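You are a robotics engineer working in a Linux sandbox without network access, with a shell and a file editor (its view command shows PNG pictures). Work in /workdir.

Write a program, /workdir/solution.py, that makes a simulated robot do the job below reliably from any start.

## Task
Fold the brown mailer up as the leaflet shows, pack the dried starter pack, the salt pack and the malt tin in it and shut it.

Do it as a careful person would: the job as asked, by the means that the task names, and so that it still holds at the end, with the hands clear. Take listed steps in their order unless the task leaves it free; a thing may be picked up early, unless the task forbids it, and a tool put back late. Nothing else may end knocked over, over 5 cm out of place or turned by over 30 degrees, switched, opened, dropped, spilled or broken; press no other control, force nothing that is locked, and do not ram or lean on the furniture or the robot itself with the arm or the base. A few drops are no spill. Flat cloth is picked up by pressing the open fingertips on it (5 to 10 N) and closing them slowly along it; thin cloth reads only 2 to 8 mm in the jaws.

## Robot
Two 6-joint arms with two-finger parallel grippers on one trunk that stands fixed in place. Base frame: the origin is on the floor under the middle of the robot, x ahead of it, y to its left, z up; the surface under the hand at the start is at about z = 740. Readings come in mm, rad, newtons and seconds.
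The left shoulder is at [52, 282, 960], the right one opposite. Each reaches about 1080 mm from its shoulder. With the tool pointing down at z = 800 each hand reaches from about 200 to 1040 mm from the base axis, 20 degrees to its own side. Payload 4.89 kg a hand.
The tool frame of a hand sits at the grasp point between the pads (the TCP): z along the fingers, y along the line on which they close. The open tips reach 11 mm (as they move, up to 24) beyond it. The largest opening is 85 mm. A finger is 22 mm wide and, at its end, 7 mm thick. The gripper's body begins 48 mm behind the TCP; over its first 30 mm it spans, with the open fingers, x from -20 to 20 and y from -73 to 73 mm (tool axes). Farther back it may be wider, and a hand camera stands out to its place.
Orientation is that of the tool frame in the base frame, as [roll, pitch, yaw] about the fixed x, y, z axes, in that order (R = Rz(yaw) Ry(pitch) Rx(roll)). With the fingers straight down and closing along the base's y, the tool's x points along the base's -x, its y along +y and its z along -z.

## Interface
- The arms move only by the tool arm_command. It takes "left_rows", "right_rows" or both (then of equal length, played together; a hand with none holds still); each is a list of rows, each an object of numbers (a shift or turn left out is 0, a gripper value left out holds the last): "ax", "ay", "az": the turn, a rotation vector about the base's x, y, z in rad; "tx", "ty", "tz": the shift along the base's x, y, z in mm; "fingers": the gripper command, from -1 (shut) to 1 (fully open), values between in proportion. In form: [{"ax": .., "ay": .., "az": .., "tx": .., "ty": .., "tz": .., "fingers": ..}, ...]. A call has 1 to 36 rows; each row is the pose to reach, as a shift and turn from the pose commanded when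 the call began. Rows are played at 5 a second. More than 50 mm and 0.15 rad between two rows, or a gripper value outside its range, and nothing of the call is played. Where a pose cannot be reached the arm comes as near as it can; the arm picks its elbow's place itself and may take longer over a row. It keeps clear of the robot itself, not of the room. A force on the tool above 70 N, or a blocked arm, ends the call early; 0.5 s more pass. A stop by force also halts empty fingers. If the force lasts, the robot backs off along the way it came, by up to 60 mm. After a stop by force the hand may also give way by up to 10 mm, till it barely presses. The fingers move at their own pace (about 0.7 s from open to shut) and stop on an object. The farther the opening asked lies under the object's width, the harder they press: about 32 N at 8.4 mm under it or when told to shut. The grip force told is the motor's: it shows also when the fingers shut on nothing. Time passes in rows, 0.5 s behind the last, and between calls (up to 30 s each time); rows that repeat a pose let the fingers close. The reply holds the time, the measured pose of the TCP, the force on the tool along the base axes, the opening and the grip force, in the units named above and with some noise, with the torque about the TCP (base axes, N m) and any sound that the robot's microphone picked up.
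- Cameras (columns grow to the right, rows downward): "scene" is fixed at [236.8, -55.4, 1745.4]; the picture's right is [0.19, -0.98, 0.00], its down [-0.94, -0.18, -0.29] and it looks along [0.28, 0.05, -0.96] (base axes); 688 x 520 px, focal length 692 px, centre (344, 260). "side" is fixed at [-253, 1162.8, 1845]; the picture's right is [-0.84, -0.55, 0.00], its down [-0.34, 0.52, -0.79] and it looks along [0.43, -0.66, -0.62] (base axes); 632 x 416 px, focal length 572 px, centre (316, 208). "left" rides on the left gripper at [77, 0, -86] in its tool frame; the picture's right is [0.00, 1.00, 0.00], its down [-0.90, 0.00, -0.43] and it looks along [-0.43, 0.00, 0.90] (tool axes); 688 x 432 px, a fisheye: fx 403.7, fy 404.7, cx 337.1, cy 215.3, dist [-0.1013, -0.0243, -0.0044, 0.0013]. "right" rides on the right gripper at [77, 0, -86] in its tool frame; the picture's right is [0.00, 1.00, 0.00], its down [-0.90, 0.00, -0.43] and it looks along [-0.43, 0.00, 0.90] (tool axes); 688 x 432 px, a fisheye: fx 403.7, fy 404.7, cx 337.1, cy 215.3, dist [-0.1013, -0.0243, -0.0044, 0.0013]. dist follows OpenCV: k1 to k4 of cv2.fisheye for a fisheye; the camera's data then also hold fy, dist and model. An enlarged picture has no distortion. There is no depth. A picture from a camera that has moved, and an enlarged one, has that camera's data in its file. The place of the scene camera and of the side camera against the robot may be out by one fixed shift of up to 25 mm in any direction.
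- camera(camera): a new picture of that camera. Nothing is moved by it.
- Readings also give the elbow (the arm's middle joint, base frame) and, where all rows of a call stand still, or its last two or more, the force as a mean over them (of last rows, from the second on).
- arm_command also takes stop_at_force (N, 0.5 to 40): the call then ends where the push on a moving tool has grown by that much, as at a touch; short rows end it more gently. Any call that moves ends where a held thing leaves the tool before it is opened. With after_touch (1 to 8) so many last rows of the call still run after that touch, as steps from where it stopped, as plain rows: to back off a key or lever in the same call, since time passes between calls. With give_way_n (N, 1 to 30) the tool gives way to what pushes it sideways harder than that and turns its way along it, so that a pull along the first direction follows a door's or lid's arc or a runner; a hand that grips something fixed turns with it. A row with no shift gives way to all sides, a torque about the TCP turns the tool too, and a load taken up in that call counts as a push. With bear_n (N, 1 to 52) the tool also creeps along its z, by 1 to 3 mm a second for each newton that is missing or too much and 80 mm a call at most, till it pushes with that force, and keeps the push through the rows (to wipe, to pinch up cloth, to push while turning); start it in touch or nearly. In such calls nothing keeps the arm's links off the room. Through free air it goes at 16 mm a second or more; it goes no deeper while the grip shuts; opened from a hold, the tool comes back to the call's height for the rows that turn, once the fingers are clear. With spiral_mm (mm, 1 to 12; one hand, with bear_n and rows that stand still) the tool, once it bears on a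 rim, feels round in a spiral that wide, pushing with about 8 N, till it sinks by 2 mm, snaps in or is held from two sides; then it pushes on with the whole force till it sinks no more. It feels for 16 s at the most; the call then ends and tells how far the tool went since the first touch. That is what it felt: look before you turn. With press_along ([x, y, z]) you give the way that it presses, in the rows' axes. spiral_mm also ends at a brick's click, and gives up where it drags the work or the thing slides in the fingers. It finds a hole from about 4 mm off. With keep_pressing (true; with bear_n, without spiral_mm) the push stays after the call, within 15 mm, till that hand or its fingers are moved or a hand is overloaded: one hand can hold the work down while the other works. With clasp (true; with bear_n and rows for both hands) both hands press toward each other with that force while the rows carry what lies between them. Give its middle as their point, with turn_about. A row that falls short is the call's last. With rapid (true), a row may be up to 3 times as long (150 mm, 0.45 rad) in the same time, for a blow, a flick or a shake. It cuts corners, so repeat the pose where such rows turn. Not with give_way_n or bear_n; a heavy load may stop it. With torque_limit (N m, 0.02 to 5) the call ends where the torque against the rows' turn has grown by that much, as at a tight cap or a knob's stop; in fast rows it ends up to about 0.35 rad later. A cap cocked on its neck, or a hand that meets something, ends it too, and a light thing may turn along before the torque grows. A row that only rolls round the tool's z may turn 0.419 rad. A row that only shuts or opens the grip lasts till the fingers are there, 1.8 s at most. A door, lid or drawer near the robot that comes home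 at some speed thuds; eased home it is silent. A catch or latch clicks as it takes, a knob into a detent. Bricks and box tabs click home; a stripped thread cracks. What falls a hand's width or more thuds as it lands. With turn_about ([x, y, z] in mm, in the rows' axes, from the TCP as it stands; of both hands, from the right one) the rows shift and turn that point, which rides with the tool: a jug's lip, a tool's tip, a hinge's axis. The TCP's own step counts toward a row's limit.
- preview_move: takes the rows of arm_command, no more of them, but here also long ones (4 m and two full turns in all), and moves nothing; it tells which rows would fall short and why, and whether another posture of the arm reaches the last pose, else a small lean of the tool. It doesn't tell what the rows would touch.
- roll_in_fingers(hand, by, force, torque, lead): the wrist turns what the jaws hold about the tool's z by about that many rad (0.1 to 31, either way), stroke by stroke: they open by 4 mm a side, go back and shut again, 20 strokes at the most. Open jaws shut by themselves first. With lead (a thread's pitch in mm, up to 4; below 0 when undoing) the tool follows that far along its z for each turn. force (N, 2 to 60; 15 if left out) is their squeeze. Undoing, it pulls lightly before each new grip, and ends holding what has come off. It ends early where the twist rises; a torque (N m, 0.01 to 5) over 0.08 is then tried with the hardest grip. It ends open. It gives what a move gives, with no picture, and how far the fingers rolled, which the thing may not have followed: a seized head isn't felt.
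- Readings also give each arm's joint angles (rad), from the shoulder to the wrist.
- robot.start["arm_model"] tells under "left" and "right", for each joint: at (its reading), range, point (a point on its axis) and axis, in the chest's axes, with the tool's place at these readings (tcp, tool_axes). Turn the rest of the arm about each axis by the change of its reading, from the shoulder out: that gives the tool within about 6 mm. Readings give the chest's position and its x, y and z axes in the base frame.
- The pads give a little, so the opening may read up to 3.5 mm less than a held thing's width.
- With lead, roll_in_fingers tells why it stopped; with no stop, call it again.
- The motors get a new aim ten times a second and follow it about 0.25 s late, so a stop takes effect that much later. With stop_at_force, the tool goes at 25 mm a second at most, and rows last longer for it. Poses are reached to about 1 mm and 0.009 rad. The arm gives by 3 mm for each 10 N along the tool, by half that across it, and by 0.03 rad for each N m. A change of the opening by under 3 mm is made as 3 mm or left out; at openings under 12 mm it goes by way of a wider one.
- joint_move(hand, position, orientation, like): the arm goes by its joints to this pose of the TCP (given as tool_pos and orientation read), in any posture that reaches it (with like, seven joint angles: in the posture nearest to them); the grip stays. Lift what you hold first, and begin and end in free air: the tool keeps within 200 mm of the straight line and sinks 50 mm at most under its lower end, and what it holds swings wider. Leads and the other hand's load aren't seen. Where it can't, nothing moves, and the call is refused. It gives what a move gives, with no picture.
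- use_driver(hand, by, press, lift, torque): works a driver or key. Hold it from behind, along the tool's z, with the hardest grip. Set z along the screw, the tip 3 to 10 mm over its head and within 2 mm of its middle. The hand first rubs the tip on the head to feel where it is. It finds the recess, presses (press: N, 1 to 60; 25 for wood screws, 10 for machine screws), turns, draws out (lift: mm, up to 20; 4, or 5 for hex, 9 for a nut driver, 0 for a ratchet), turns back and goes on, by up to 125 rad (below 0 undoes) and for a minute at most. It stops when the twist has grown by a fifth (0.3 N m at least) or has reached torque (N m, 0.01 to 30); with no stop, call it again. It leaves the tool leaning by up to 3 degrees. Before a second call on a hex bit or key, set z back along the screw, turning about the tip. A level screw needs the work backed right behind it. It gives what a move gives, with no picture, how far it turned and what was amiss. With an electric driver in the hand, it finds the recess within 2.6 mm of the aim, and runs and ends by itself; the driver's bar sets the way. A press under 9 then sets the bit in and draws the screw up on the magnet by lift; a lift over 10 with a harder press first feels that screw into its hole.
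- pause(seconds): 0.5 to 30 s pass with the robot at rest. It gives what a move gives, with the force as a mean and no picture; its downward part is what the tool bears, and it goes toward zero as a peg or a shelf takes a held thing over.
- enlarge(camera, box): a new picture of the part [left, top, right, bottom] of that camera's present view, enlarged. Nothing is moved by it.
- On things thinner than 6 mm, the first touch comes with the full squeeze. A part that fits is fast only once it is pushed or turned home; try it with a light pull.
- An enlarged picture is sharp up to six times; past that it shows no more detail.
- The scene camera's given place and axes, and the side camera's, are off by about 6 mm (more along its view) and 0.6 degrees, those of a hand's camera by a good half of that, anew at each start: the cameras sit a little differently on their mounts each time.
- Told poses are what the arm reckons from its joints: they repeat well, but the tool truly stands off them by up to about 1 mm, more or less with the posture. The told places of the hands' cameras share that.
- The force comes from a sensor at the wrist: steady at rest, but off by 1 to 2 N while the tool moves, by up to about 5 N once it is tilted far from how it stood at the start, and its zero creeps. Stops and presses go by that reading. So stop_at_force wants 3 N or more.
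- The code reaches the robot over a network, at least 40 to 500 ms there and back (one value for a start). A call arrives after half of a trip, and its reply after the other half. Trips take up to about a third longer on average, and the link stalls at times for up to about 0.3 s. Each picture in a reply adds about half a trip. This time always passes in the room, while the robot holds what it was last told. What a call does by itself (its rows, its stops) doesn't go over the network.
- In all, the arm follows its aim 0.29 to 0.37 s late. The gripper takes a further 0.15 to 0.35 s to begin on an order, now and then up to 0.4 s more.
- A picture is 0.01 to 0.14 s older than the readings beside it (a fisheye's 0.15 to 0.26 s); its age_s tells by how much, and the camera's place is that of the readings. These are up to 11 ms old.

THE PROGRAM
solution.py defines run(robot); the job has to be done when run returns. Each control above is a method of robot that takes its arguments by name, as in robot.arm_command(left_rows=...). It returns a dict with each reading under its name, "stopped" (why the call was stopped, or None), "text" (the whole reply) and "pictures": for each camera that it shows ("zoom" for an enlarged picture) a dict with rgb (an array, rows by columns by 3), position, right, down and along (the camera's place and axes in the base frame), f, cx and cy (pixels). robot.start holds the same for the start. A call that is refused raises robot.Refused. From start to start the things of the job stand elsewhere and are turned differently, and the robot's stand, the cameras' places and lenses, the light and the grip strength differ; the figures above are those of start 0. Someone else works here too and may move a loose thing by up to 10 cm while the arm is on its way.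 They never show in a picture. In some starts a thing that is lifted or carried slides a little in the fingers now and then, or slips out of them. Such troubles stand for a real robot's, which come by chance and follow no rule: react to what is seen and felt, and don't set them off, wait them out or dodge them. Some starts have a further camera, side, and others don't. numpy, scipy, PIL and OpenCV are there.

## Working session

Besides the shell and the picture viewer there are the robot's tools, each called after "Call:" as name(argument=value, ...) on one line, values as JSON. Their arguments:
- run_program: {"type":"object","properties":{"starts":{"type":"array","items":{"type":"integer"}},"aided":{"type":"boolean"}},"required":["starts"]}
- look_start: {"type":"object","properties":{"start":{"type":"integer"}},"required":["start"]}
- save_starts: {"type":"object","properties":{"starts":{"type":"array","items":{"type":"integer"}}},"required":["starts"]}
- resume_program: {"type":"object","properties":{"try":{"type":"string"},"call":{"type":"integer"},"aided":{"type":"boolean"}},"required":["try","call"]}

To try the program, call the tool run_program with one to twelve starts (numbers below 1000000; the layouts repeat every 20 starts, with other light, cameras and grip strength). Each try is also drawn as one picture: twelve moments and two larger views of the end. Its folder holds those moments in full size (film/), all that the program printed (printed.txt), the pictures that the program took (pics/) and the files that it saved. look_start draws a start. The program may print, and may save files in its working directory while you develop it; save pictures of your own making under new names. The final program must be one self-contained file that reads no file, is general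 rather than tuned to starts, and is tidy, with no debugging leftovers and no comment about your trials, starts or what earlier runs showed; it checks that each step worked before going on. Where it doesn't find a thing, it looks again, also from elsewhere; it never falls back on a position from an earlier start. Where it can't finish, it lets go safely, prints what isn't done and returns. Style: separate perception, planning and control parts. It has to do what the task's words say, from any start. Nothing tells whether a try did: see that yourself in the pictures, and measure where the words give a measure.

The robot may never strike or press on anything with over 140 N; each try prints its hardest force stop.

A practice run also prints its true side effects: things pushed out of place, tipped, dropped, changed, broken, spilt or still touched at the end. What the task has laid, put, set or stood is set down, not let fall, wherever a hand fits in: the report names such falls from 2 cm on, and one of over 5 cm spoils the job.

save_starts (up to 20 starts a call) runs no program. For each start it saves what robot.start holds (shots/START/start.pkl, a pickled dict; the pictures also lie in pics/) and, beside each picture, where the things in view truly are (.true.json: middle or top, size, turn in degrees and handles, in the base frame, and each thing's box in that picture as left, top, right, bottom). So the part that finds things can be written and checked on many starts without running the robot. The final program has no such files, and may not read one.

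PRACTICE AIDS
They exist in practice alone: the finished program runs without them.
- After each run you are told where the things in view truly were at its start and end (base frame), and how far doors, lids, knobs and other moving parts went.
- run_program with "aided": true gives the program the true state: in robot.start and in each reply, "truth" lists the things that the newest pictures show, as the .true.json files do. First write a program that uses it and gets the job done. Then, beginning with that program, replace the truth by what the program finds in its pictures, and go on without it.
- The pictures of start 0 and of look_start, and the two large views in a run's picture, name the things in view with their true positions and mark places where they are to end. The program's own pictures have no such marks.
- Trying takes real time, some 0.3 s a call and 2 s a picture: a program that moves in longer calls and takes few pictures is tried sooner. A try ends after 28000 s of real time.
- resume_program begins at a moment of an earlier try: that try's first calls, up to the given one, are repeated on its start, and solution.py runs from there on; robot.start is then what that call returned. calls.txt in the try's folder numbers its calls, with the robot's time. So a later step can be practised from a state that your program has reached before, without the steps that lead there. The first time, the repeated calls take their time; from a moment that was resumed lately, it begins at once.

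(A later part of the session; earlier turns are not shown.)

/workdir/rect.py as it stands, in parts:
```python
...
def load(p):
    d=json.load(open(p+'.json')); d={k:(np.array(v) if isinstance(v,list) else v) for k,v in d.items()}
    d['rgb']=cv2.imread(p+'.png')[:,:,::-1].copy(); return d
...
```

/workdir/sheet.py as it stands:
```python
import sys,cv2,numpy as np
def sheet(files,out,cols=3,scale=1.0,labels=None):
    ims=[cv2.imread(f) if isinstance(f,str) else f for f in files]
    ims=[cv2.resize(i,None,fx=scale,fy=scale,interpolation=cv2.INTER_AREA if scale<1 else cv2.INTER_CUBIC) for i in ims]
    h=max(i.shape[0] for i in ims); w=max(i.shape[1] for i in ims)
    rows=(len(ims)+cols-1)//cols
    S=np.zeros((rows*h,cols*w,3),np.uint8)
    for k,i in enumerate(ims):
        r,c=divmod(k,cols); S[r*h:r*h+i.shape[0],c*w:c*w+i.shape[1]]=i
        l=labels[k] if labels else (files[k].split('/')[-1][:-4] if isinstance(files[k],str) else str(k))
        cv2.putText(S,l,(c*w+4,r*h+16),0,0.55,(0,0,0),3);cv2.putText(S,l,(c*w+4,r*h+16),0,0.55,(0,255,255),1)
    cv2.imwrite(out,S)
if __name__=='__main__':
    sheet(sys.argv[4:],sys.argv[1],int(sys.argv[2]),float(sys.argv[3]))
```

View /workdir/view/a.png

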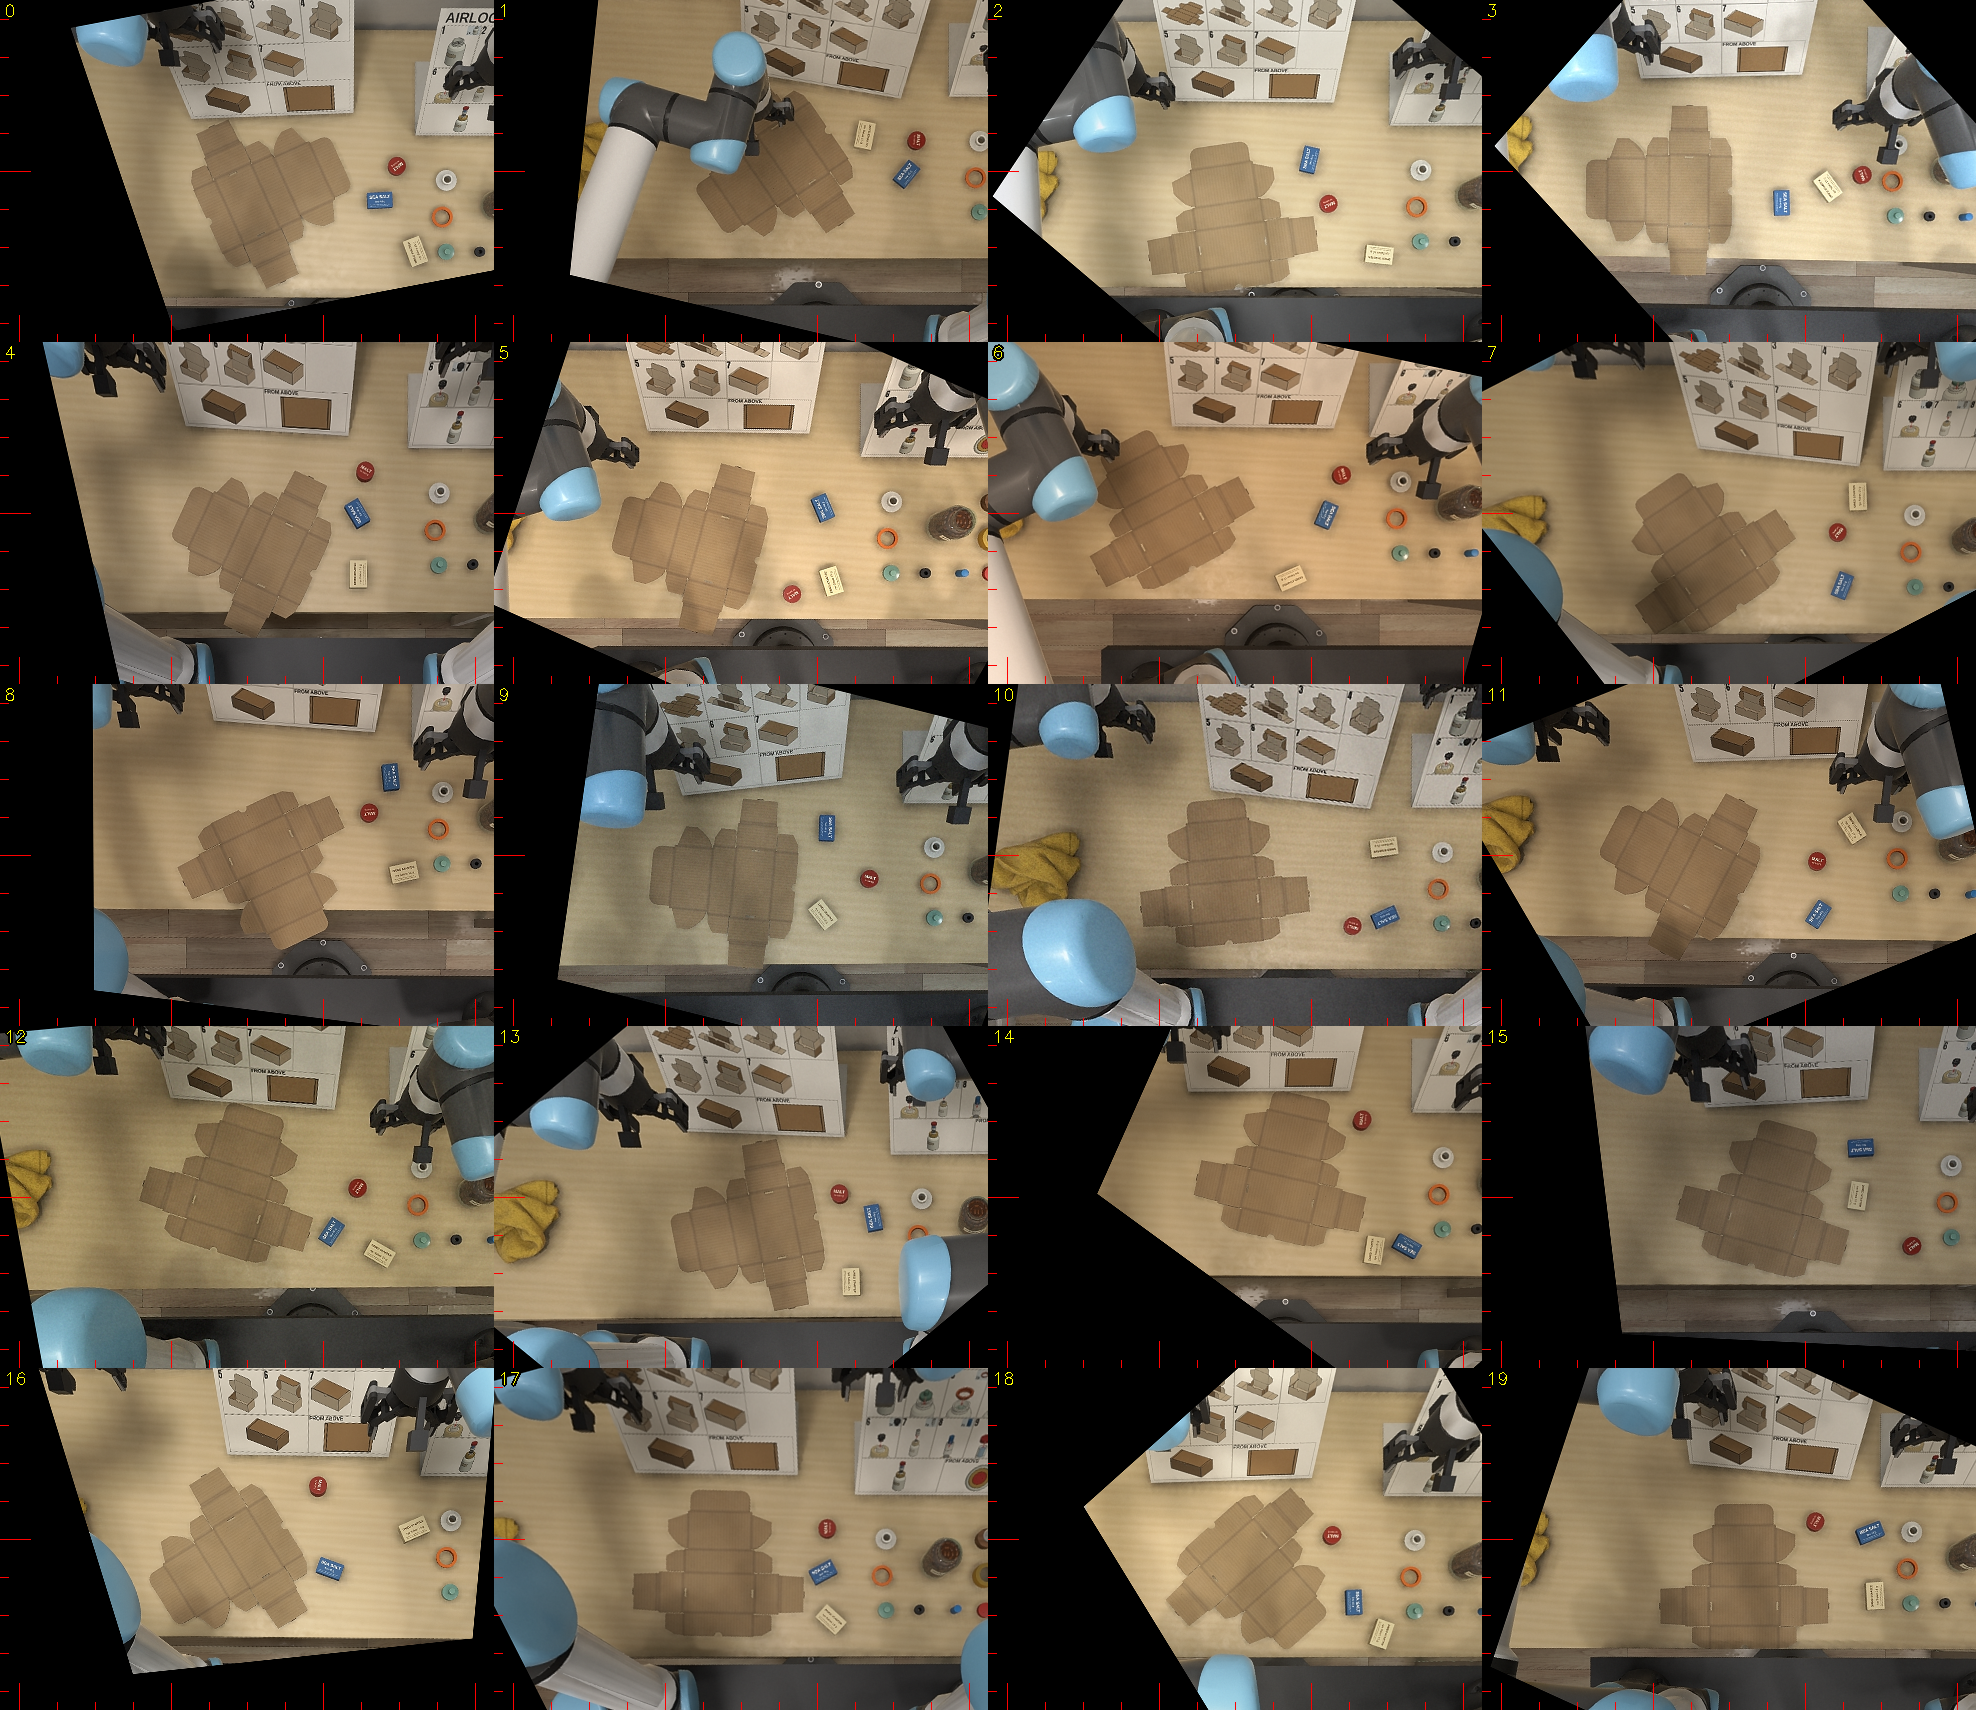

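```bash
cd /workdir; ls -la . exp runs view | head -100; cat exp/lib.py
```

```text
.:
total 64
drwxr-xr-x  8 agent agent 4096 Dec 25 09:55 .
drwxr-xr-x 22 root  root  4096 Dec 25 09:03 ..
drwxr-xr-x  2 agent agent 4096 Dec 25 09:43 exp
-rw-r--r--  1 agent agent  637 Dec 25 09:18 g1.py
-rw-r--r--  1 agent agent  755 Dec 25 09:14 geo.py
-rw-r--r--  1 agent agent   32 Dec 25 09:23 last.sh
drwxr-xr-x  2 agent agent 4096 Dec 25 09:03 pics
-rw-r--r--  1 agent agent  921 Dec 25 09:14 rect.py
drwxr-xr-x 18 agent agent 4096 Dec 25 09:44 runs
-rw-r--r--  1 agent agent  847 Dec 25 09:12 sheet.py
drwxr-xr-x 33 agent agent 4096 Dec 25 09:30 shots
-rw-r--r--  1 agent agent 6469 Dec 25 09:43 solution.py
drwxr-xr-x  3 agent agent 4096 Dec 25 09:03 start0
drwxr-xr-x  2 agent agent 4096 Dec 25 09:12 view

exp:
total 28
drwxr-xr-x 2 agent agent 4096 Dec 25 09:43 .
drwxr-xr-x 8 agent agent 4096 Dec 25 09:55 ..
-rw-r--r-- 1 agent agent 1325 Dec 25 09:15 e1.py
-rw-r--r-- 1 agent agent 2290 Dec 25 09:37 e2.py
-rw-r--r-- 1 agent agent 1540 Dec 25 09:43 e3.py
-rw-r--r-- 1 agent agent 4929 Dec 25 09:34 lib.py

runs:
total 72
drwxr-xr-x 18 agent agent 4096 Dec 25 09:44 .
drwxr-xr-x  8 agent agent 4096 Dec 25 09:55 ..
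drwxr-xr-x  4 agent agent 4096 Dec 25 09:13 002_start1
drwxr-xr-x  4 agent agent 4096 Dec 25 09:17 003_start15
drwxr-xr-x  4 agent agent 4096 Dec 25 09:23 004_start15
drwxr-xr-x  4 agent agent 4096 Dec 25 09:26 005_start15
drwxr-xr-x  4 agent agent 4096 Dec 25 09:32 007_start115
drwxr-xr-x  4 agent agent 4096 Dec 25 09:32 007_start15
drwxr-xr-x  4 agent agent 4096 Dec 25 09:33 007_start35
drwxr-xr-x  4 agent agent 4096 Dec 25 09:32 007_start55
drwxr-xr-x  4 agent agent 4096 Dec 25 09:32 007_start75
drwxr-xr-x  4 agent agent 4096 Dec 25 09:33 007_start95
drwxr-xr-x  4 agent agent 4096 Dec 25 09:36 008_start15
drwxr-xr-x  4 agent agent 4096 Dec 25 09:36 008_start35
drwxr-xr-x  4 agent agent 4096 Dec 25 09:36 008_start55
drwxr-xr-x  4 agent agent 4096 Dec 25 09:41 009_start15
drwxr-xr-x  4 agent agent 4096 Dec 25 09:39 009_start35
drwxr-xr-x  4 agent agent 4096 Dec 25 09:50 010_start15

view:
total 6616
drwxr-xr-x 2 agent agent    4096 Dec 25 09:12 .
drwxr-xr-x 8 agent agent    4096 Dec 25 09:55 ..
-rw-r--r-- 1 agent agent 4391905 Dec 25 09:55 a.png
-rw-r--r-- 1 agent agent 2368655 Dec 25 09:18 b.png
import numpy as np, json, time, pickle
from scipy.spatial.transform import Rotation as Rot, Slerp
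np.set_printoptions(precision=2, suppress=True, linewidth=200)
def unit(v):
    v=np.asarray(v,float); return v/np.linalg.norm(v)
def frame(z,y):
    z=unit(z); y=np.asarray(y,float); y=unit(y-z*(y@z)); return np.c_[np.cross(y,z),y,z]
def frame_x(z,x):
    z=unit(z); x=np.asarray(x,float); x=unit(x-z*(x@z)); return np.c_[x,np.cross(z,x),z]
def rot(axis,deg): return Rot.from_rotvec(unit(axis)*np.radians(deg)).as_matrix()
class Bot:
    def __init__(s,robot):
        s.r=robot; s.last=robot.start; s.cmd={}; s.grip={}
        for h in ('left','right'):
            s.sync(h); s.grip[h]=s.last[h+'_gripper_width']
    def meas(s,h):
        return np.array(s.last[h+'_tool_pos'],float),Rot.from_euler('xyz',s.last[h+'_orientation']).as_matrix()
    def sync(s,h): s.cmd[h]=s.meas(h)
    def force(s,h): return np.array(s.last[h+'_force'])
    def interp(s,h,wps,step,astep):
        p,R=s.cmd[h]; g=None; out=[]
        for w in wps:
            q=p if w[0] is None else np.asarray(w[0],float); Q=R if w[1] is None else w[1]
            if len(w)>2 and w[2] is not None: g=w[2]
            rv=Rot.from_matrix(Q@R.T).as_rotvec()
            n=max(1,int(np.ceil(max(np.linalg.norm(q-p)/step,np.linalg.norm(rv)/astep)-1e-6)))
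            for i in range(1,n+1):
                out.append((p+(q-p)*i/n,Rot.from_rotvec(rv*i/n).as_matrix()@R,g))
            p,R=q,Q
        return out
    def rows(s,h,seq):
        p0,R0=s.cmd[h]; rows=[]
        for p,R,g in seq:
            a=Rot.from_matrix(R@R0.T).as_rotvec(); d=p-p0
            r=dict(tx=float(d[0]),ty=float(d[1]),tz=float(d[2]),ax=float(a[0]),ay=float(a[1]),az=float(a[2]))
            if g is not None: r['fingers']=float(np.clip(g/42.5-1,-1,1))
            rows.append(r)
        return rows
    def move(s,left=None,right=None,step=40,astep=0.13,**kw):
        seq={h:s.interp(h,w,step,astep) for h,w in (('left',left),('right',right)) if w}
        n=max(len(q) for q in seq.values())
        for h in seq: seq[h]+= [seq[h][-1]]*(n-len(seq[h]))
        for i in range(0,n,36):
            s.last=s.r.arm_command(**{h+'_rows':s.rows(h,q[i:i+36]) for h,q in seq.items()},**kw)
            if s.last['stopped'] or any(k in kw for k in('bear_n','give_way_n')):
                pass
                for h in seq: s.sync(h)
                if s.last['stopped']: break
            else:
                for h,q in seq.items():
                    s.cmd[h]=q[i:i+36][-1][:2]
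                    e=np.linalg.norm(s.meas(h)[0]-s.cmd[h][0])
                    if e>12: print('  off by',h,round(e,1),s.extra())
        x=s.extra()
        if x: print('   >',x.replace('the force on the tool changed by as much as was asked; the commanded pose now lies on the row\'s line, as far along as the tool got','touch'))
        return s.last
    def extra(s):
        return ' | '.join(l for l in s.last['text'].split('\n') if not l.startswith(('time','left_','right_','chest','left joints allow','right joints allow')))
    def show(s,tag,hs=('left','right')):
        print(tag,'t=%.1f'%s.last['time'],*[f"{h[0].upper()} p={s.meas(h)[0]} f={s.force(h)} w={s.last[h+'_gripper_width']}" for h in hs])
    def truth(s,r=None):
        return {t['name'].replace('brown mailer ',''):t for t in (r or s.last).get('truth',[])}
PIV={'back wall':(0,51.6),'front wall':(0,-51.6),'left outer wall':(-93.4,0),'right outer wall':(93.4,0)}
class MF:
    def __init__(s,c,yaw):
        s.c=np.array([c[0],c[1],740.]); s.R=rot([0,0,1],yaw)
    def p(s,*v): return s.c+s.R@np.array(v,float).ravel()
    def d(s,*v): return s.R@np.array(v,float).ravel()
def tip(P,R,off=(0,0,24)): return (np.asarray(P)-R@np.array(off,float),R)
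def project(c,P):
    d=np.asarray(P)-c['position']; return np.array([c['f']*(d@c['right'])/(d@c['along'])+c['cx'],c['f']*(d@c['down'])/(d@c['along'])+c['cy']])
CAMS={}
def snap(b,cam,P,size=260,tag=''):
    c=CAMS.get(cam) or b.r.camera(camera=cam)['pictures'][cam]; CAMS[cam]=c
    q=project(c,P); w=0.5*c['f']*size/np.linalg.norm(P-c['position']); H,W=c['rgb'].shape[:2]
    r=b.r.enlarge(camera=cam,box=[max(0,int(q[0]-w)),max(0,int(q[1]-w*H/W)),min(W,int(q[0]+w)),min(H,int(q[1]+w*H/W))])
    angles(b,r,tag); return r
def angles(b,r=None,tag=''):
    t=b.truth(r); m=t.get('brown mailer',{})
    print('   ',tag,m.get('centre'),m.get('yaw'),m.get('tilt'),{''.join(w[0] for w in k.split()) if k!='lid' else k:v['now'] for k,v in t.items() if 'now' in v})

SIG=[[200.8, -23.0, 1722.5], [250.2, -35.0, 1740.8], [257.0, -59.6, 1753.7], [321.4, 8.9, 1766.3], [184.8, -73.1, 1723.4], [258.1, 132.9, 1752.9], [110.0, -84.0, 2073.3], [320.3, -72.7, 1764.0], [304.6, -65.2, 1762.5], [293.5, -227.6, 1725.4], [331.0, 107.1, 1768.6], [418.1, -55.3, 1774.5]]
def variant(robot): return int(np.argmin(np.linalg.norm(np.array(SIG)-robot.start['pictures']['scene']['position'],axis=1)))
```

```bash
cd /workdir; cat exp/e3.py; cat rect.py; cat geo.py | head -80; cat shots/0/pics/000_scene.true.json | head -150
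```

```text
def run(robot):
    b=Bot(robot); M=MF([442,125.5],-105)
    out=np.array([0,-1.,0]); hinge=np.array([-25,-51.6,0]); th=-3
    up=np.array([0,0,1.])
    RL=frame_x(M.d(-out*np.tan(np.radians(th))-up),M.d(out))
    off=(-11,0,24)
    b.last=robot.camera(camera='left')
    def rep(a):
        t=b.truth(); print(a,'F',b.force('left')@M.R,'R',b.force('right')[2],(b.meas('left')[0]-M.c)@M.R,{''.join(w[0] for w in k.split()):v['now'] for k,v in t.items() if abs(v.get('now',0))>0.9})
    def at(a,r=50):
        x=np.radians(a); return tip(M.p(hinge+out*(r*np.cos(x)+1.5*np.sin(x))+up*(r*np.sin(x)+1.5-1.5*np.cos(x))),RL,off)
    def go(a0,a1): b.move(left=[at(a) for a in np.linspace(a0,a1,max(2,int(abs(a1-a0)/10)+1))]+[at(a1)]*2)
    def w(s): b.last=robot.pause(seconds=s)
    go(60,60); w(1.5); rep('zero')
    go(60,92); w(1.5); rep(92)
    go(92,110); w(1.5); rep(110)
    go(110,128); w(1.5); rep(128)
    go(128,143); w(1.5); rep(143)
    w(15); rep(143)
    go(143,110); w(1.5); rep(110)
    go(110,60); rep('rel')
    go(60,143);go(143,60); rep('rel')
    go(60,160); rep(160); go(160,60); rep('rel')
    def ins(a,r=50):
        x=np.radians(a); return tip(M.p([-70,-51.6,0]+out*(r*np.cos(x)-1.5*np.sin(x))+up*(r*np.sin(x)+1.5+1.5*np.cos(x))),RL,(11,0,24))
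    b.move(left=[(b.cmd['left'][0]+[0,0,40],None),(ins(100)[0]+[0,0,30],None),ins(100)])
    a0=100
    for A in (60,30,5):
        b.move(left=[ins(a) for a in np.linspace(a0,A,8)]+[ins(A)]*6); rep(A)
        b.move(left=[ins(a) for a in np.linspace(A,a0,8)]); rep('rel')
import json,cv2,numpy as np
def load(p):
    d=json.load(open(p+'.json')); d={k:(np.array(v) if isinstance(v,list) else v) for k,v in d.items()}
    d['rgb']=cv2.imread(p+'.png')[:,:,::-1].copy(); return d
def project(c,P):
    d=P-c['position']; x=d@c['right']; y=d@c['down']; z=d@c['along']
    if c.get('model')=='fisheye':
        r=np.hypot(x,y)+1e-9; th=np.arctan2(r,z); k=c['dist']
        td=th*(1+k[0]*th**2+k[1]*th**4+k[2]*th**6+k[3]*th**8)
        return np.stack([c['f']*td*x/r+c['cx'],c['fy']*td*y/r+c['cy']],-1)
    return np.stack([c['f']*x/z+c['cx'],c['f']*y/z+c['cy']],-1)
def rect(c,cen,yaw,xr,yr,s,z):
    u=np.arange(xr[0],xr[1],1/s); v=np.arange(yr[1],yr[0],-1/s)
    U,V=np.meshgrid(u,v); a=np.radians(yaw)
    P=np.stack([cen[0]+U*np.cos(a)-V*np.sin(a),cen[1]+U*np.sin(a)+V*np.cos(a),0*U+z],-1)
    q=project(c,P).astype(np.float32)
    return cv2.remap(c['rgb'],q[...,0],q[...,1],cv2.INTER_CUBIC)
import json,glob,numpy as np,collections
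acc=collections.defaultdict(list)
for i in range(20):
    seen={}
    for f in glob.glob(f'shots/{i}/pics/*.true.json'):
        for t in json.load(open(f))['things']: seen[t['name']]=t
    m=seen['brown mailer']; c=np.array(m['centre']); a=np.radians(m['yaw'])
    R=np.array([[np.cos(a),-np.sin(a),0],[np.sin(a),np.cos(a),0],[0,0,1]])
    for n,t in seen.items():
        if 'pivot' in t:
            h=t.get('handles',[[np.nan]*3])[0]
            acc[n].append(np.r_[(np.array(t['centre'])-c)@R,(np.array(t['pivot'])-c)@R,np.array(t['axis'])@R,(np.array(h)-c)@R,t['shut_open']])
np.set_printoptions(precision=1,suppress=True,linewidth=200)
for n in sorted(acc): print(n.ljust(32),len(acc[n]),np.mean(acc[n],0))
{"time_s": 0.0, "things": [{"name": "brown mailer", "centre": [428.0, 206.0, 741.0], "size": [186.0, 103.0, 3.0], "yaw": -155.0, "tilt": 0, "foot_top_z": [740.0, 743.0], "box": [152, 244, 245, 382]}, {"name": "dried starter pack", "centre": [306.0, -229.0, 748.0], "size": [70.0, 45.0, 17.0], "yaw": 21.0, "tilt": 0, "foot_top_z": [740.0, 757.0], "box": [459, 425, 504, 483]}, {"name": "brown mailer inside", "top": [430.0, 202.0, 743.0], "size": [142.0, 76.0], "yaw": -155.0}, {"name": "salt pack", "centre": [437.0, -137.0, 748.0], "size": [65.0, 40.0, 17.0], "yaw": -87.0, "tilt": 0, "foot_top_z": [740.0, 757.0], "box": [406, 331, 455, 365]}, {"name": "malt tin", "centre": [525.0, -181.0, 748.0], "size": [46.0, 46.0, 17.0], "yaw": 129.0, "tilt": 0, "foot_top_z": [740.0, 757.0], "box": [453, 279, 486, 311]}, {"name": "leaflet", "centre": [753.0, 144.0, 873.0], "size": [420.0, 193.0, 265.0], "yaw": -88.0, "tilt": 0, "foot_top_z": [740.0, 1005.0], "box": [120, 0, 444, 195]}, {"name": "leaflet", "centre": [704.0, -440.0, 873.0], "size": [420.0, 193.0, 265.0], "yaw": -90.0, "tilt":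 0, "foot_top_z": [740.0, 1005.0], "box": [508, 67, 688, 282]}, {"name": "lid disc", "centre": [490.0, -310.0, 750.0], "size": [54.0, 54.0, 21.0], "yaw": -90.0, "tilt": 0, "foot_top_z": [740.0, 761.0], "box": [535, 317, 573, 353]}, {"name": "brown mailer left inner wall", "centre": [602.0, 285.0, 741.0], "handles": [[622.0, 295.0, 741.0]], "moves": "turns", "axis": [0.42, -0.91, 0.0], "pivot": [575.0, 273.0, 741.0], "now": -0.0, "shut_open": [90.0, 0.0], "box": [143, 169, 210, 217]}, {"name": "brown mailer left wall top", "centre": [572.0, 272.0, 741.0], "moves": "turns", "axis": [0.42, -0.91, 0.0], "pivot": [569.0, 270.0, 741.0], "now": -0.0, "shut_open": [90.0, 0.0], "box": [147, 204, 211, 221]}, {"name": "brown mailer left back ear", "centre": [564.0, 179.0, 741.0], "handles": [[578.0, 190.0, 741.0]], "moves": "turns", "axis": [0.42, -0.91, 0.0], "pivot": [544.0, 168.0, 741.0], "now": 0.0, "shut_open": [90.0, 0.0], "box": [217, 211, 259, 245]}, {"name": "brown mailer left outer wall", "centre": [541.0, 257.0, 741.0], "moves": "turns", "axis": [0.42, -0.91, 0.0], "pivot": [513.0, 245.0, 741.0], "now": -0.0, "shut_open": [90.0, 0.0], "box": [145, 206, 221, 259]}, {"name": "raisin jar", "centre": [425.0, -440.0, 799.0], "size": [80.0, 80.0, 118.0], "yaw": -90.0, "tilt": 0, "foot_top_z": [740.0, 858.0], "box": [611, 360, 688, 426]}, {"name": "brown mailer left lid wing", "centre": [591.0, 101.0, 741.0], "handles": [[614.0, 101.0, 741.0]], "moves": "turns", "axis": [0.42, -0.91, 0.0], "pivot": [570.0, 94.0, 741.0], "now": 0.0, "shut_open": [90.0, 0.0], "box": [263, 200, 321, 241]}, {"name": "jar seal", "centre": [395.0, -300.0, 745.0], "size": [54.0, 54.0, 10.0], "yaw": -90.0, "tilt": 0, "foot_top_z": [740.0, 749.0], "box": [520, 380, 559, 419]}, {"name": "brown mailer left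 front ear", "centre": [497.0, 326.0, 741.0], "handles": [[514.0, 330.0, 741.0]], "moves": "turns", "axis": [0.42, -0.91, 0.0], "pivot": [476.0, 319.0, 741.0], "now": -0.0, "shut_open": [90.0, 0.0], "box": [112, 233, 151, 270]}]}
```

View /workdir/start0/pics/000_scene.png

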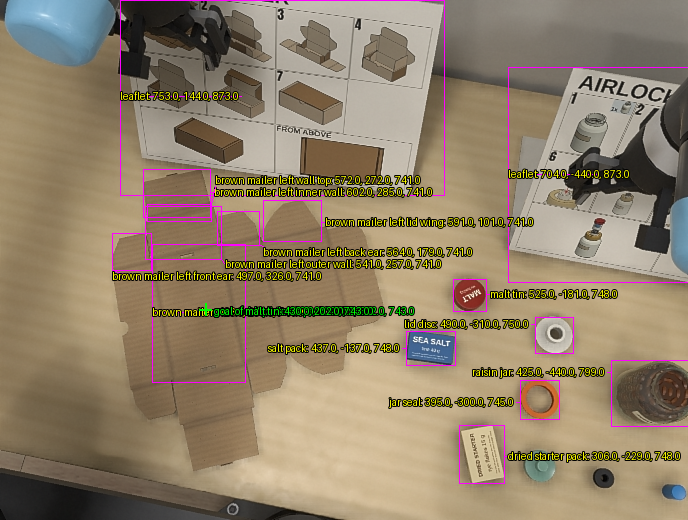

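View /workdir/start0/pics/000_side.png

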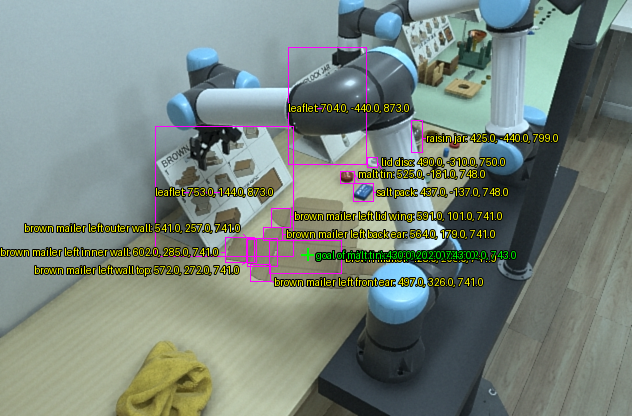

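```bash
cd /workdir; python3 geo.py; ls runs/002_start1/pics runs/003_start15/pics runs/004_start15/pics; python3 -c "
import pickle
s=pickle.load(open('shots/15/start.pkl','rb'))
print(s.keys()); print(s['arm_model']); print(s['text'][:3000])
"
```

```text
brown mailer back wall           14 [-0.1 82.2  0.   0.  51.6  0.   1.   0.   0.   nan  nan  nan 90.   0. ]
brown mailer front wall          3 [  0.4 -81.8   0.    0.2 -51.8   0.   -1.   -0.    0.    nan   nan   nan  90.    0. ]
brown mailer left back ear       11 [-112.6   80.5    0.   -90.1   82.5    0.    -0.     1.     0.  -129.5   76.6    0.    90.     0. ]
brown mailer left front ear      4 [-112.2  -80.7    0.   -89.8  -83.     0.    -0.     1.     0.  -129.7  -77.     0.    90.     0. ]
brown mailer left inner wall     4 [-191.2   -0.3    0.  -161.4   -0.4    0.    -0.     1.     0.  -213.2   -0.5    0.    90.     0. ]
brown mailer left lid wing       14 [-104.6  162.3    0.   -82.3  160.8    0.    -0.     1.     0.  -126.5  172.3    0.    90.     0. ]
brown mailer left outer wall     6 [-124.    -0.1    0.   -93.4   -0.3    0.    -0.     1.     0.     nan    nan    nan   90.     0. ]
brown mailer left wall top       7 [-158.    -0.4    0.  -154.5   -0.3    0.    -0.     1.     0.     nan    nan    nan   90.     0. ]
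brown mailer lid                 14 [ -0.4 162.7   0.   -0.2 112.6   0.    1.    0.    0.    nan   nan   nan  90.    0. ]
brown mailer right back ear      10 [112.5  80.7   0.   89.9  83.    0.    0.   -1.    0.  129.6  77.1   0.   90.    0. ]
brown mailer right front ear     4 [112.4 -80.8   0.   90.3 -82.7   0.    0.   -1.    0.  129.5 -76.8   0.   90.    0. ]
brown mailer right inner wall    8 [190.9   0.3   0.  161.3   0.3   0.    0.   -1.    0.  213.3   0.6   0.   90.    0. ]
brown mailer right lid wing      14 [104.2 162.8   0.   81.6 161.1   0.    0.   -1.    0.  125.6 172.8   0.   90.    0. ]
brown mailer right outer wall    8 [123.9   0.4   0.   93.4   0.4   0.    0.   -1.    0.    nan   nan   nan  90.    0. ]
brown mailer right wall top      7 [158.1   0.3   0.  154.4   0.3   0.    0.   -1.    0.    nan   nan   nan  90.    0. ]
brown mailer tuck flap           12 [ -0.3 239.4   0.   -0.4 212.2   0.    1.    0.    0.   -0.4 258.4   0.   90.    0. ]
runs/002_start1/pics:
000_left.json
000_left.png
000_right.json
000_right.png
000_scene.json
000_scene.png
000_side.json
000_side.png
001_zoom.json
001_zoom.png
002_zoom.json
002_zoom.png
003_zoom.json
003_zoom.png
004_zoom.json
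004_zoom.png
005_zoom.json
005_zoom.png
006_zoom.json
006_zoom.png
007_zoom.json
007_zoom.png
008_zoom.json
008_zoom.png
009_zoom.json
009_zoom.png
010_zoom.json
010_zoom.png
013_scene.json
013_scene.png
014_zoom.json
014_zoom.png
015_zoom.json
015_zoom.png
016_zoom.json
016_zoom.png
017_zoom.json
017_zoom.png
018_zoom.json
018_zoom.png

runs/003_start15/pics:
000_left.json
000_left.png
000_right.json
000_right.png
000_scene.json
000_scene.png
000_side.json
000_side.png
005_zoom.json
005_zoom.png
008_zoom.json
008_zoom.png
010_zoom.json
010_zoom.png
011_zoom.json
011_zoom.png
015_zoom.json
015_zoom.png
018_zoom.json
018_zoom.png
020_zoom.json
020_zoom.png
021_zoom.json
021_zoom.png
024_zoom.json
024_zoom.png
025_scene.json
025_scene.png

runs/004_start15/pics:
000_left.json
000_left.png
000_right.json
000_right.png
000_scene.json
000_scene.png
000_side.json
000_side.png
014_side.json
014_side.png
015_zoom.json
015_zoom.png
016_left.json
016_left.png
019_zoom.json
019_zoom.png
020_left.json
020_left.png
022_zoom.json
022_zoom.png
023_left.json
023_left.png
026_zoom.json
026_zoom.png
027_left.json
027_left.png
029_zoom.json
029_zoom.png
030_left.json
030_left.png
033_zoom.json
033_zoom.png
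034_left.json
034_left.png
036_zoom.json
036_zoom.png
037_left.json
037_left.png
040_zoom.json
040_zoom.png
041_left.json
041_left.png
044_left.json
044_left.png
dict_keys(['stopped', 'text', 'time', 'left_tool_pos', 'left_orientation', 'left_force', 'left_ft_torque', 'left_gripper_width', 'left_gripper_force', 'left_joint angles', 'left_elbow', 'right_tool_pos', 'right_orientation', 'right_force', 'right_ft_torque', 'right_gripper_width', 'right_gripper_force', 'right_joint angles', 'right_elbow', 'chest position', 'chest axes', 'pictures', 'arm_model'])
{'left': {'at': [0.21834, 0.2529, 0.0, 1.4865, 1.7387, 1.57027, 0.21939], 'range': [[-2.96706, 2.96706], [-1.65806, 1.95477], [0.0, 0.0], [0.03491, 2.86234], [-1.15192, 4.76475], [-2.96706, 2.96706], [-3.05433, 3.05433]], 'point': [[60.0, 420.0, 0.0], [30.1, 285.3, 0.0], [30.1, 285.3, 0.0], [162.3, 390.1, 411.5], [539.6, 306.4, 345.7], [512.1, 182.4, 345.7], [609.6, 160.7, 245.6]], 'axis': [[0.0, 0.0, -1.0], [0.2166, 0.9763, 0.0], [0.0, 0.0, 0.0], [0.2166, 0.9763, 0.0], [-0.2166, -0.9763, 0.0], [0.9763, -0.2166, -0.0007], [0.0008, 0.0003, 1.0]], 'slides': [False, False, False, False, False, False, False], 'tcp': [609.5, 160.7, 103.6], 'tool_axes': [[-1.0, -0.001, 0.0008], [-0.001, 1.0, -0.0003], [-0.0008, -0.0003, -1.0]]}, 'right': {'at': [-0.12689, 0.09442, 0.0, 1.82439, 1.91881, 1.5708, -0.12531], 'range': [[-2.96706, 2.96706], [-1.65806, 1.95477], [0.0, 0.0], [0.03491, 2.86234], [-1.15192, 4.76475], [-2.96706, 2.96706], [-3.05433, 3.05433]], 'point': [[60.0, -420.0, 0.0], [77.5, -283.1, 0.0], [77.5, -283.1, 0.0], [100.6, -418.1, 423.1], [466.2, -464.7, 289.4], [482.2, -338.8, 289.4], [581.4, -351.4, 189.4]], 'axis': [[0.0, 0.0, 1.0], [0.1265, 0.992, 0.0], [0.0, 0.0, 0.0], [0.1265, 0.992, 0.0], [-0.1265, -0.992, 0.0],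 [-0.992, 0.1265, 0.0001], [-0.0001, 0.0, -1.0]], 'slides': [False, False, False, False, False, False, False], 'tcp': [581.4, -351.4, 47.3], 'tool_axes': [[-1.0, 0.0015, 0.0001], [0.0015, 1.0, 0.0], [-0.0001, 0.0, -1.0]]}}
time: 0.0
left_tool_pos: [609.3, 161.0, 1063.6]
left_orientation: [3.141, 0.0, -3.14]
left_force: [0.0, 0.0, 0.0]
left_ft_torque: [0.0, 0.0, 0.0]
left_gripper_width: 85.1
left_gripper_force: 0.2
left_joint angles: [0.218, 0.253, 0.0, 1.487, 1.738, 1.571, 0.22]
left_elbow: [162.2, 390.1, 1371.1]
right_tool_pos: [581.6, -351.1, 1007.2]
right_orientation: [-3.141, 0.0, 3.14]
right_force: [0.0, 0.0, 0.0]
right_ft_torque: [0.0, 0.0, 0.0]
right_gripper_width: 85.1
right_gripper_force: 0.0
right_joint angles: [-0.127, 0.094, 0.0, 1.824, 1.918, 1.571, -0.126]
right_elbow: [100.9, -418.0, 1382.9]
chest position: [0.1, -0.1, 960.1]
chest axes: [[1.0, 0.0004, 0.0], [-0.0004, 1.0, 0.0], [0.0, 0.0, 1.0]]
```

```bash
cd /workdir; python3 sheet.py view/a.png 2 1.0 runs/002_start1/pics/014_zoom.png runs/002_start1/pics/015_zoom.png runs/002_start1/pics/016_zoom.png runs/002_start1/pics/017_zoom.png runs/002_start1/pics/018_zoom.png runs/002_start1/pics/001_zoom.png; cat runs/010_start15/printed.txt | head -40; ls runs/010_start15; cat runs/010_start15/calls.txt | head -20
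```

```text
zero F [-0.24  0.14  1.4 ] R 29.2 [-24.75 -87.69  67.8 ] {'fw': 76.2, 'lfe': -4.7, 'rfe': -4.7}
92 F [0.24 0.27 1.  ] R 29.3 [-24.63 -61.47  75.9 ] {'fw': 91.8, 'lfe': -4.7, 'rfe': -4.7}
110 F [ 0.28 -0.65  1.2 ] R 29.7 [-24.43 -45.99  73.1 ] {'fw': 109.7, 'lfe': -4.7, 'rfe': -4.7}
128 F [ 0.72 -1.15  1.2 ] R 29.6 [-24.47 -32.33  66.3 ] {'fw': 127.2, 'lfe': -4.7, 'rfe': -4.7}
143 F [ 0.37 -4.87  4.2 ] R 29.2 [-24.59 -23.36  58.4 ] {'fw': 140.8, 'lfe': -13.3, 'rfe': -13.3}
143 F [ 0.27 -4.48  4.1 ] R 29.3 [-24.71 -23.29  58.4 ] {'fw': 140.9, 'lfe': -13.4, 'rfe': -13.4}
110 F [ 0.54 -0.48  1.  ] R 29.3 [-25.11 -46.17  73.2 ] {'fw': 109.5, 'lfe': -4.8, 'rfe': -4.8}
rel F [-0.96  0.88  0.2 ] R 29.2 [-24.72 -87.79  68.7 ] {'fw': 83.0, 'lfe': -4.8, 'rfe': -4.8}
rel F [-0.57  0.98  0.9 ] R 29.4 [-24.97 -87.65  68.6 ] {'fw': 83.0, 'lfe': -4.9, 'rfe': -4.9}
160 F [ -1.16 -11.91  16.2 ] R 26.5 [-24.22 -16.64  48.4 ] {'fw': 154.1, 'lfe': -52.1, 'rfe': -52.1}
rel F [-0.96  0.88  0.7 ] R 29.0 [-24.46 -87.62  68.2 ] {'fw': 87.6, 'lfe': -27.6, 'rfe': -27.6}
60 F [0.51 2.73 1.6 ] R 28.7 [-69.6  -63.27  69.  ] {'bw': 1.1, 'lfe': -14.0, 'fw': 57.7}
rel F [-0.88  0.59  1.1 ] R 29.3 [-69.73 -29.14  73.7 ] {'lfe': -18.1, 'fw': 71.0}
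30 F [-0.85  1.22  2.1 ] R 29.1 [-69.74 -82.05  51.4 ] {'lfe': -3.1, 'fw': 30.3}
rel F [-0.34  1.26  1.  ] R 29.2 [-69.32 -29.13  73.4 ] {'lfe': -9.5, 'fw': 58.3}
5 F [-0.48 -0.13  2.5 ] R 29.2 [-70.14 -88.67  30.4 ] {'fw': 5.0}
rel F [-0.45  0.5   0.8 ] R 28.9 [-69.86 -28.66  74.  ] {'lfe': -3.2, 'fw': 31.4}
calls.txt
film
film.png
pics
printed.txt
solution.py
1 5.8 s arm_command
2 8.0 s arm_command
3 8.5 s camera
4 11.7 s arm_command
5 13.9 s arm_command
6 16.1 s arm_command
7 18.3 s arm_command
8 20.5 s arm_command
9 22.8 s arm_command
10 25.0 s arm_command
11 26.4 s arm_command
12 30.3 s pause
13 31.5 s arm_command
14 34.7 s arm_command
15 37.5 s arm_command
16 38.7 s arm_command
17 41.9 s arm_command
18 44.7 s arm_command
19 45.9 s arm_command
20 49.1 s arm_command
```

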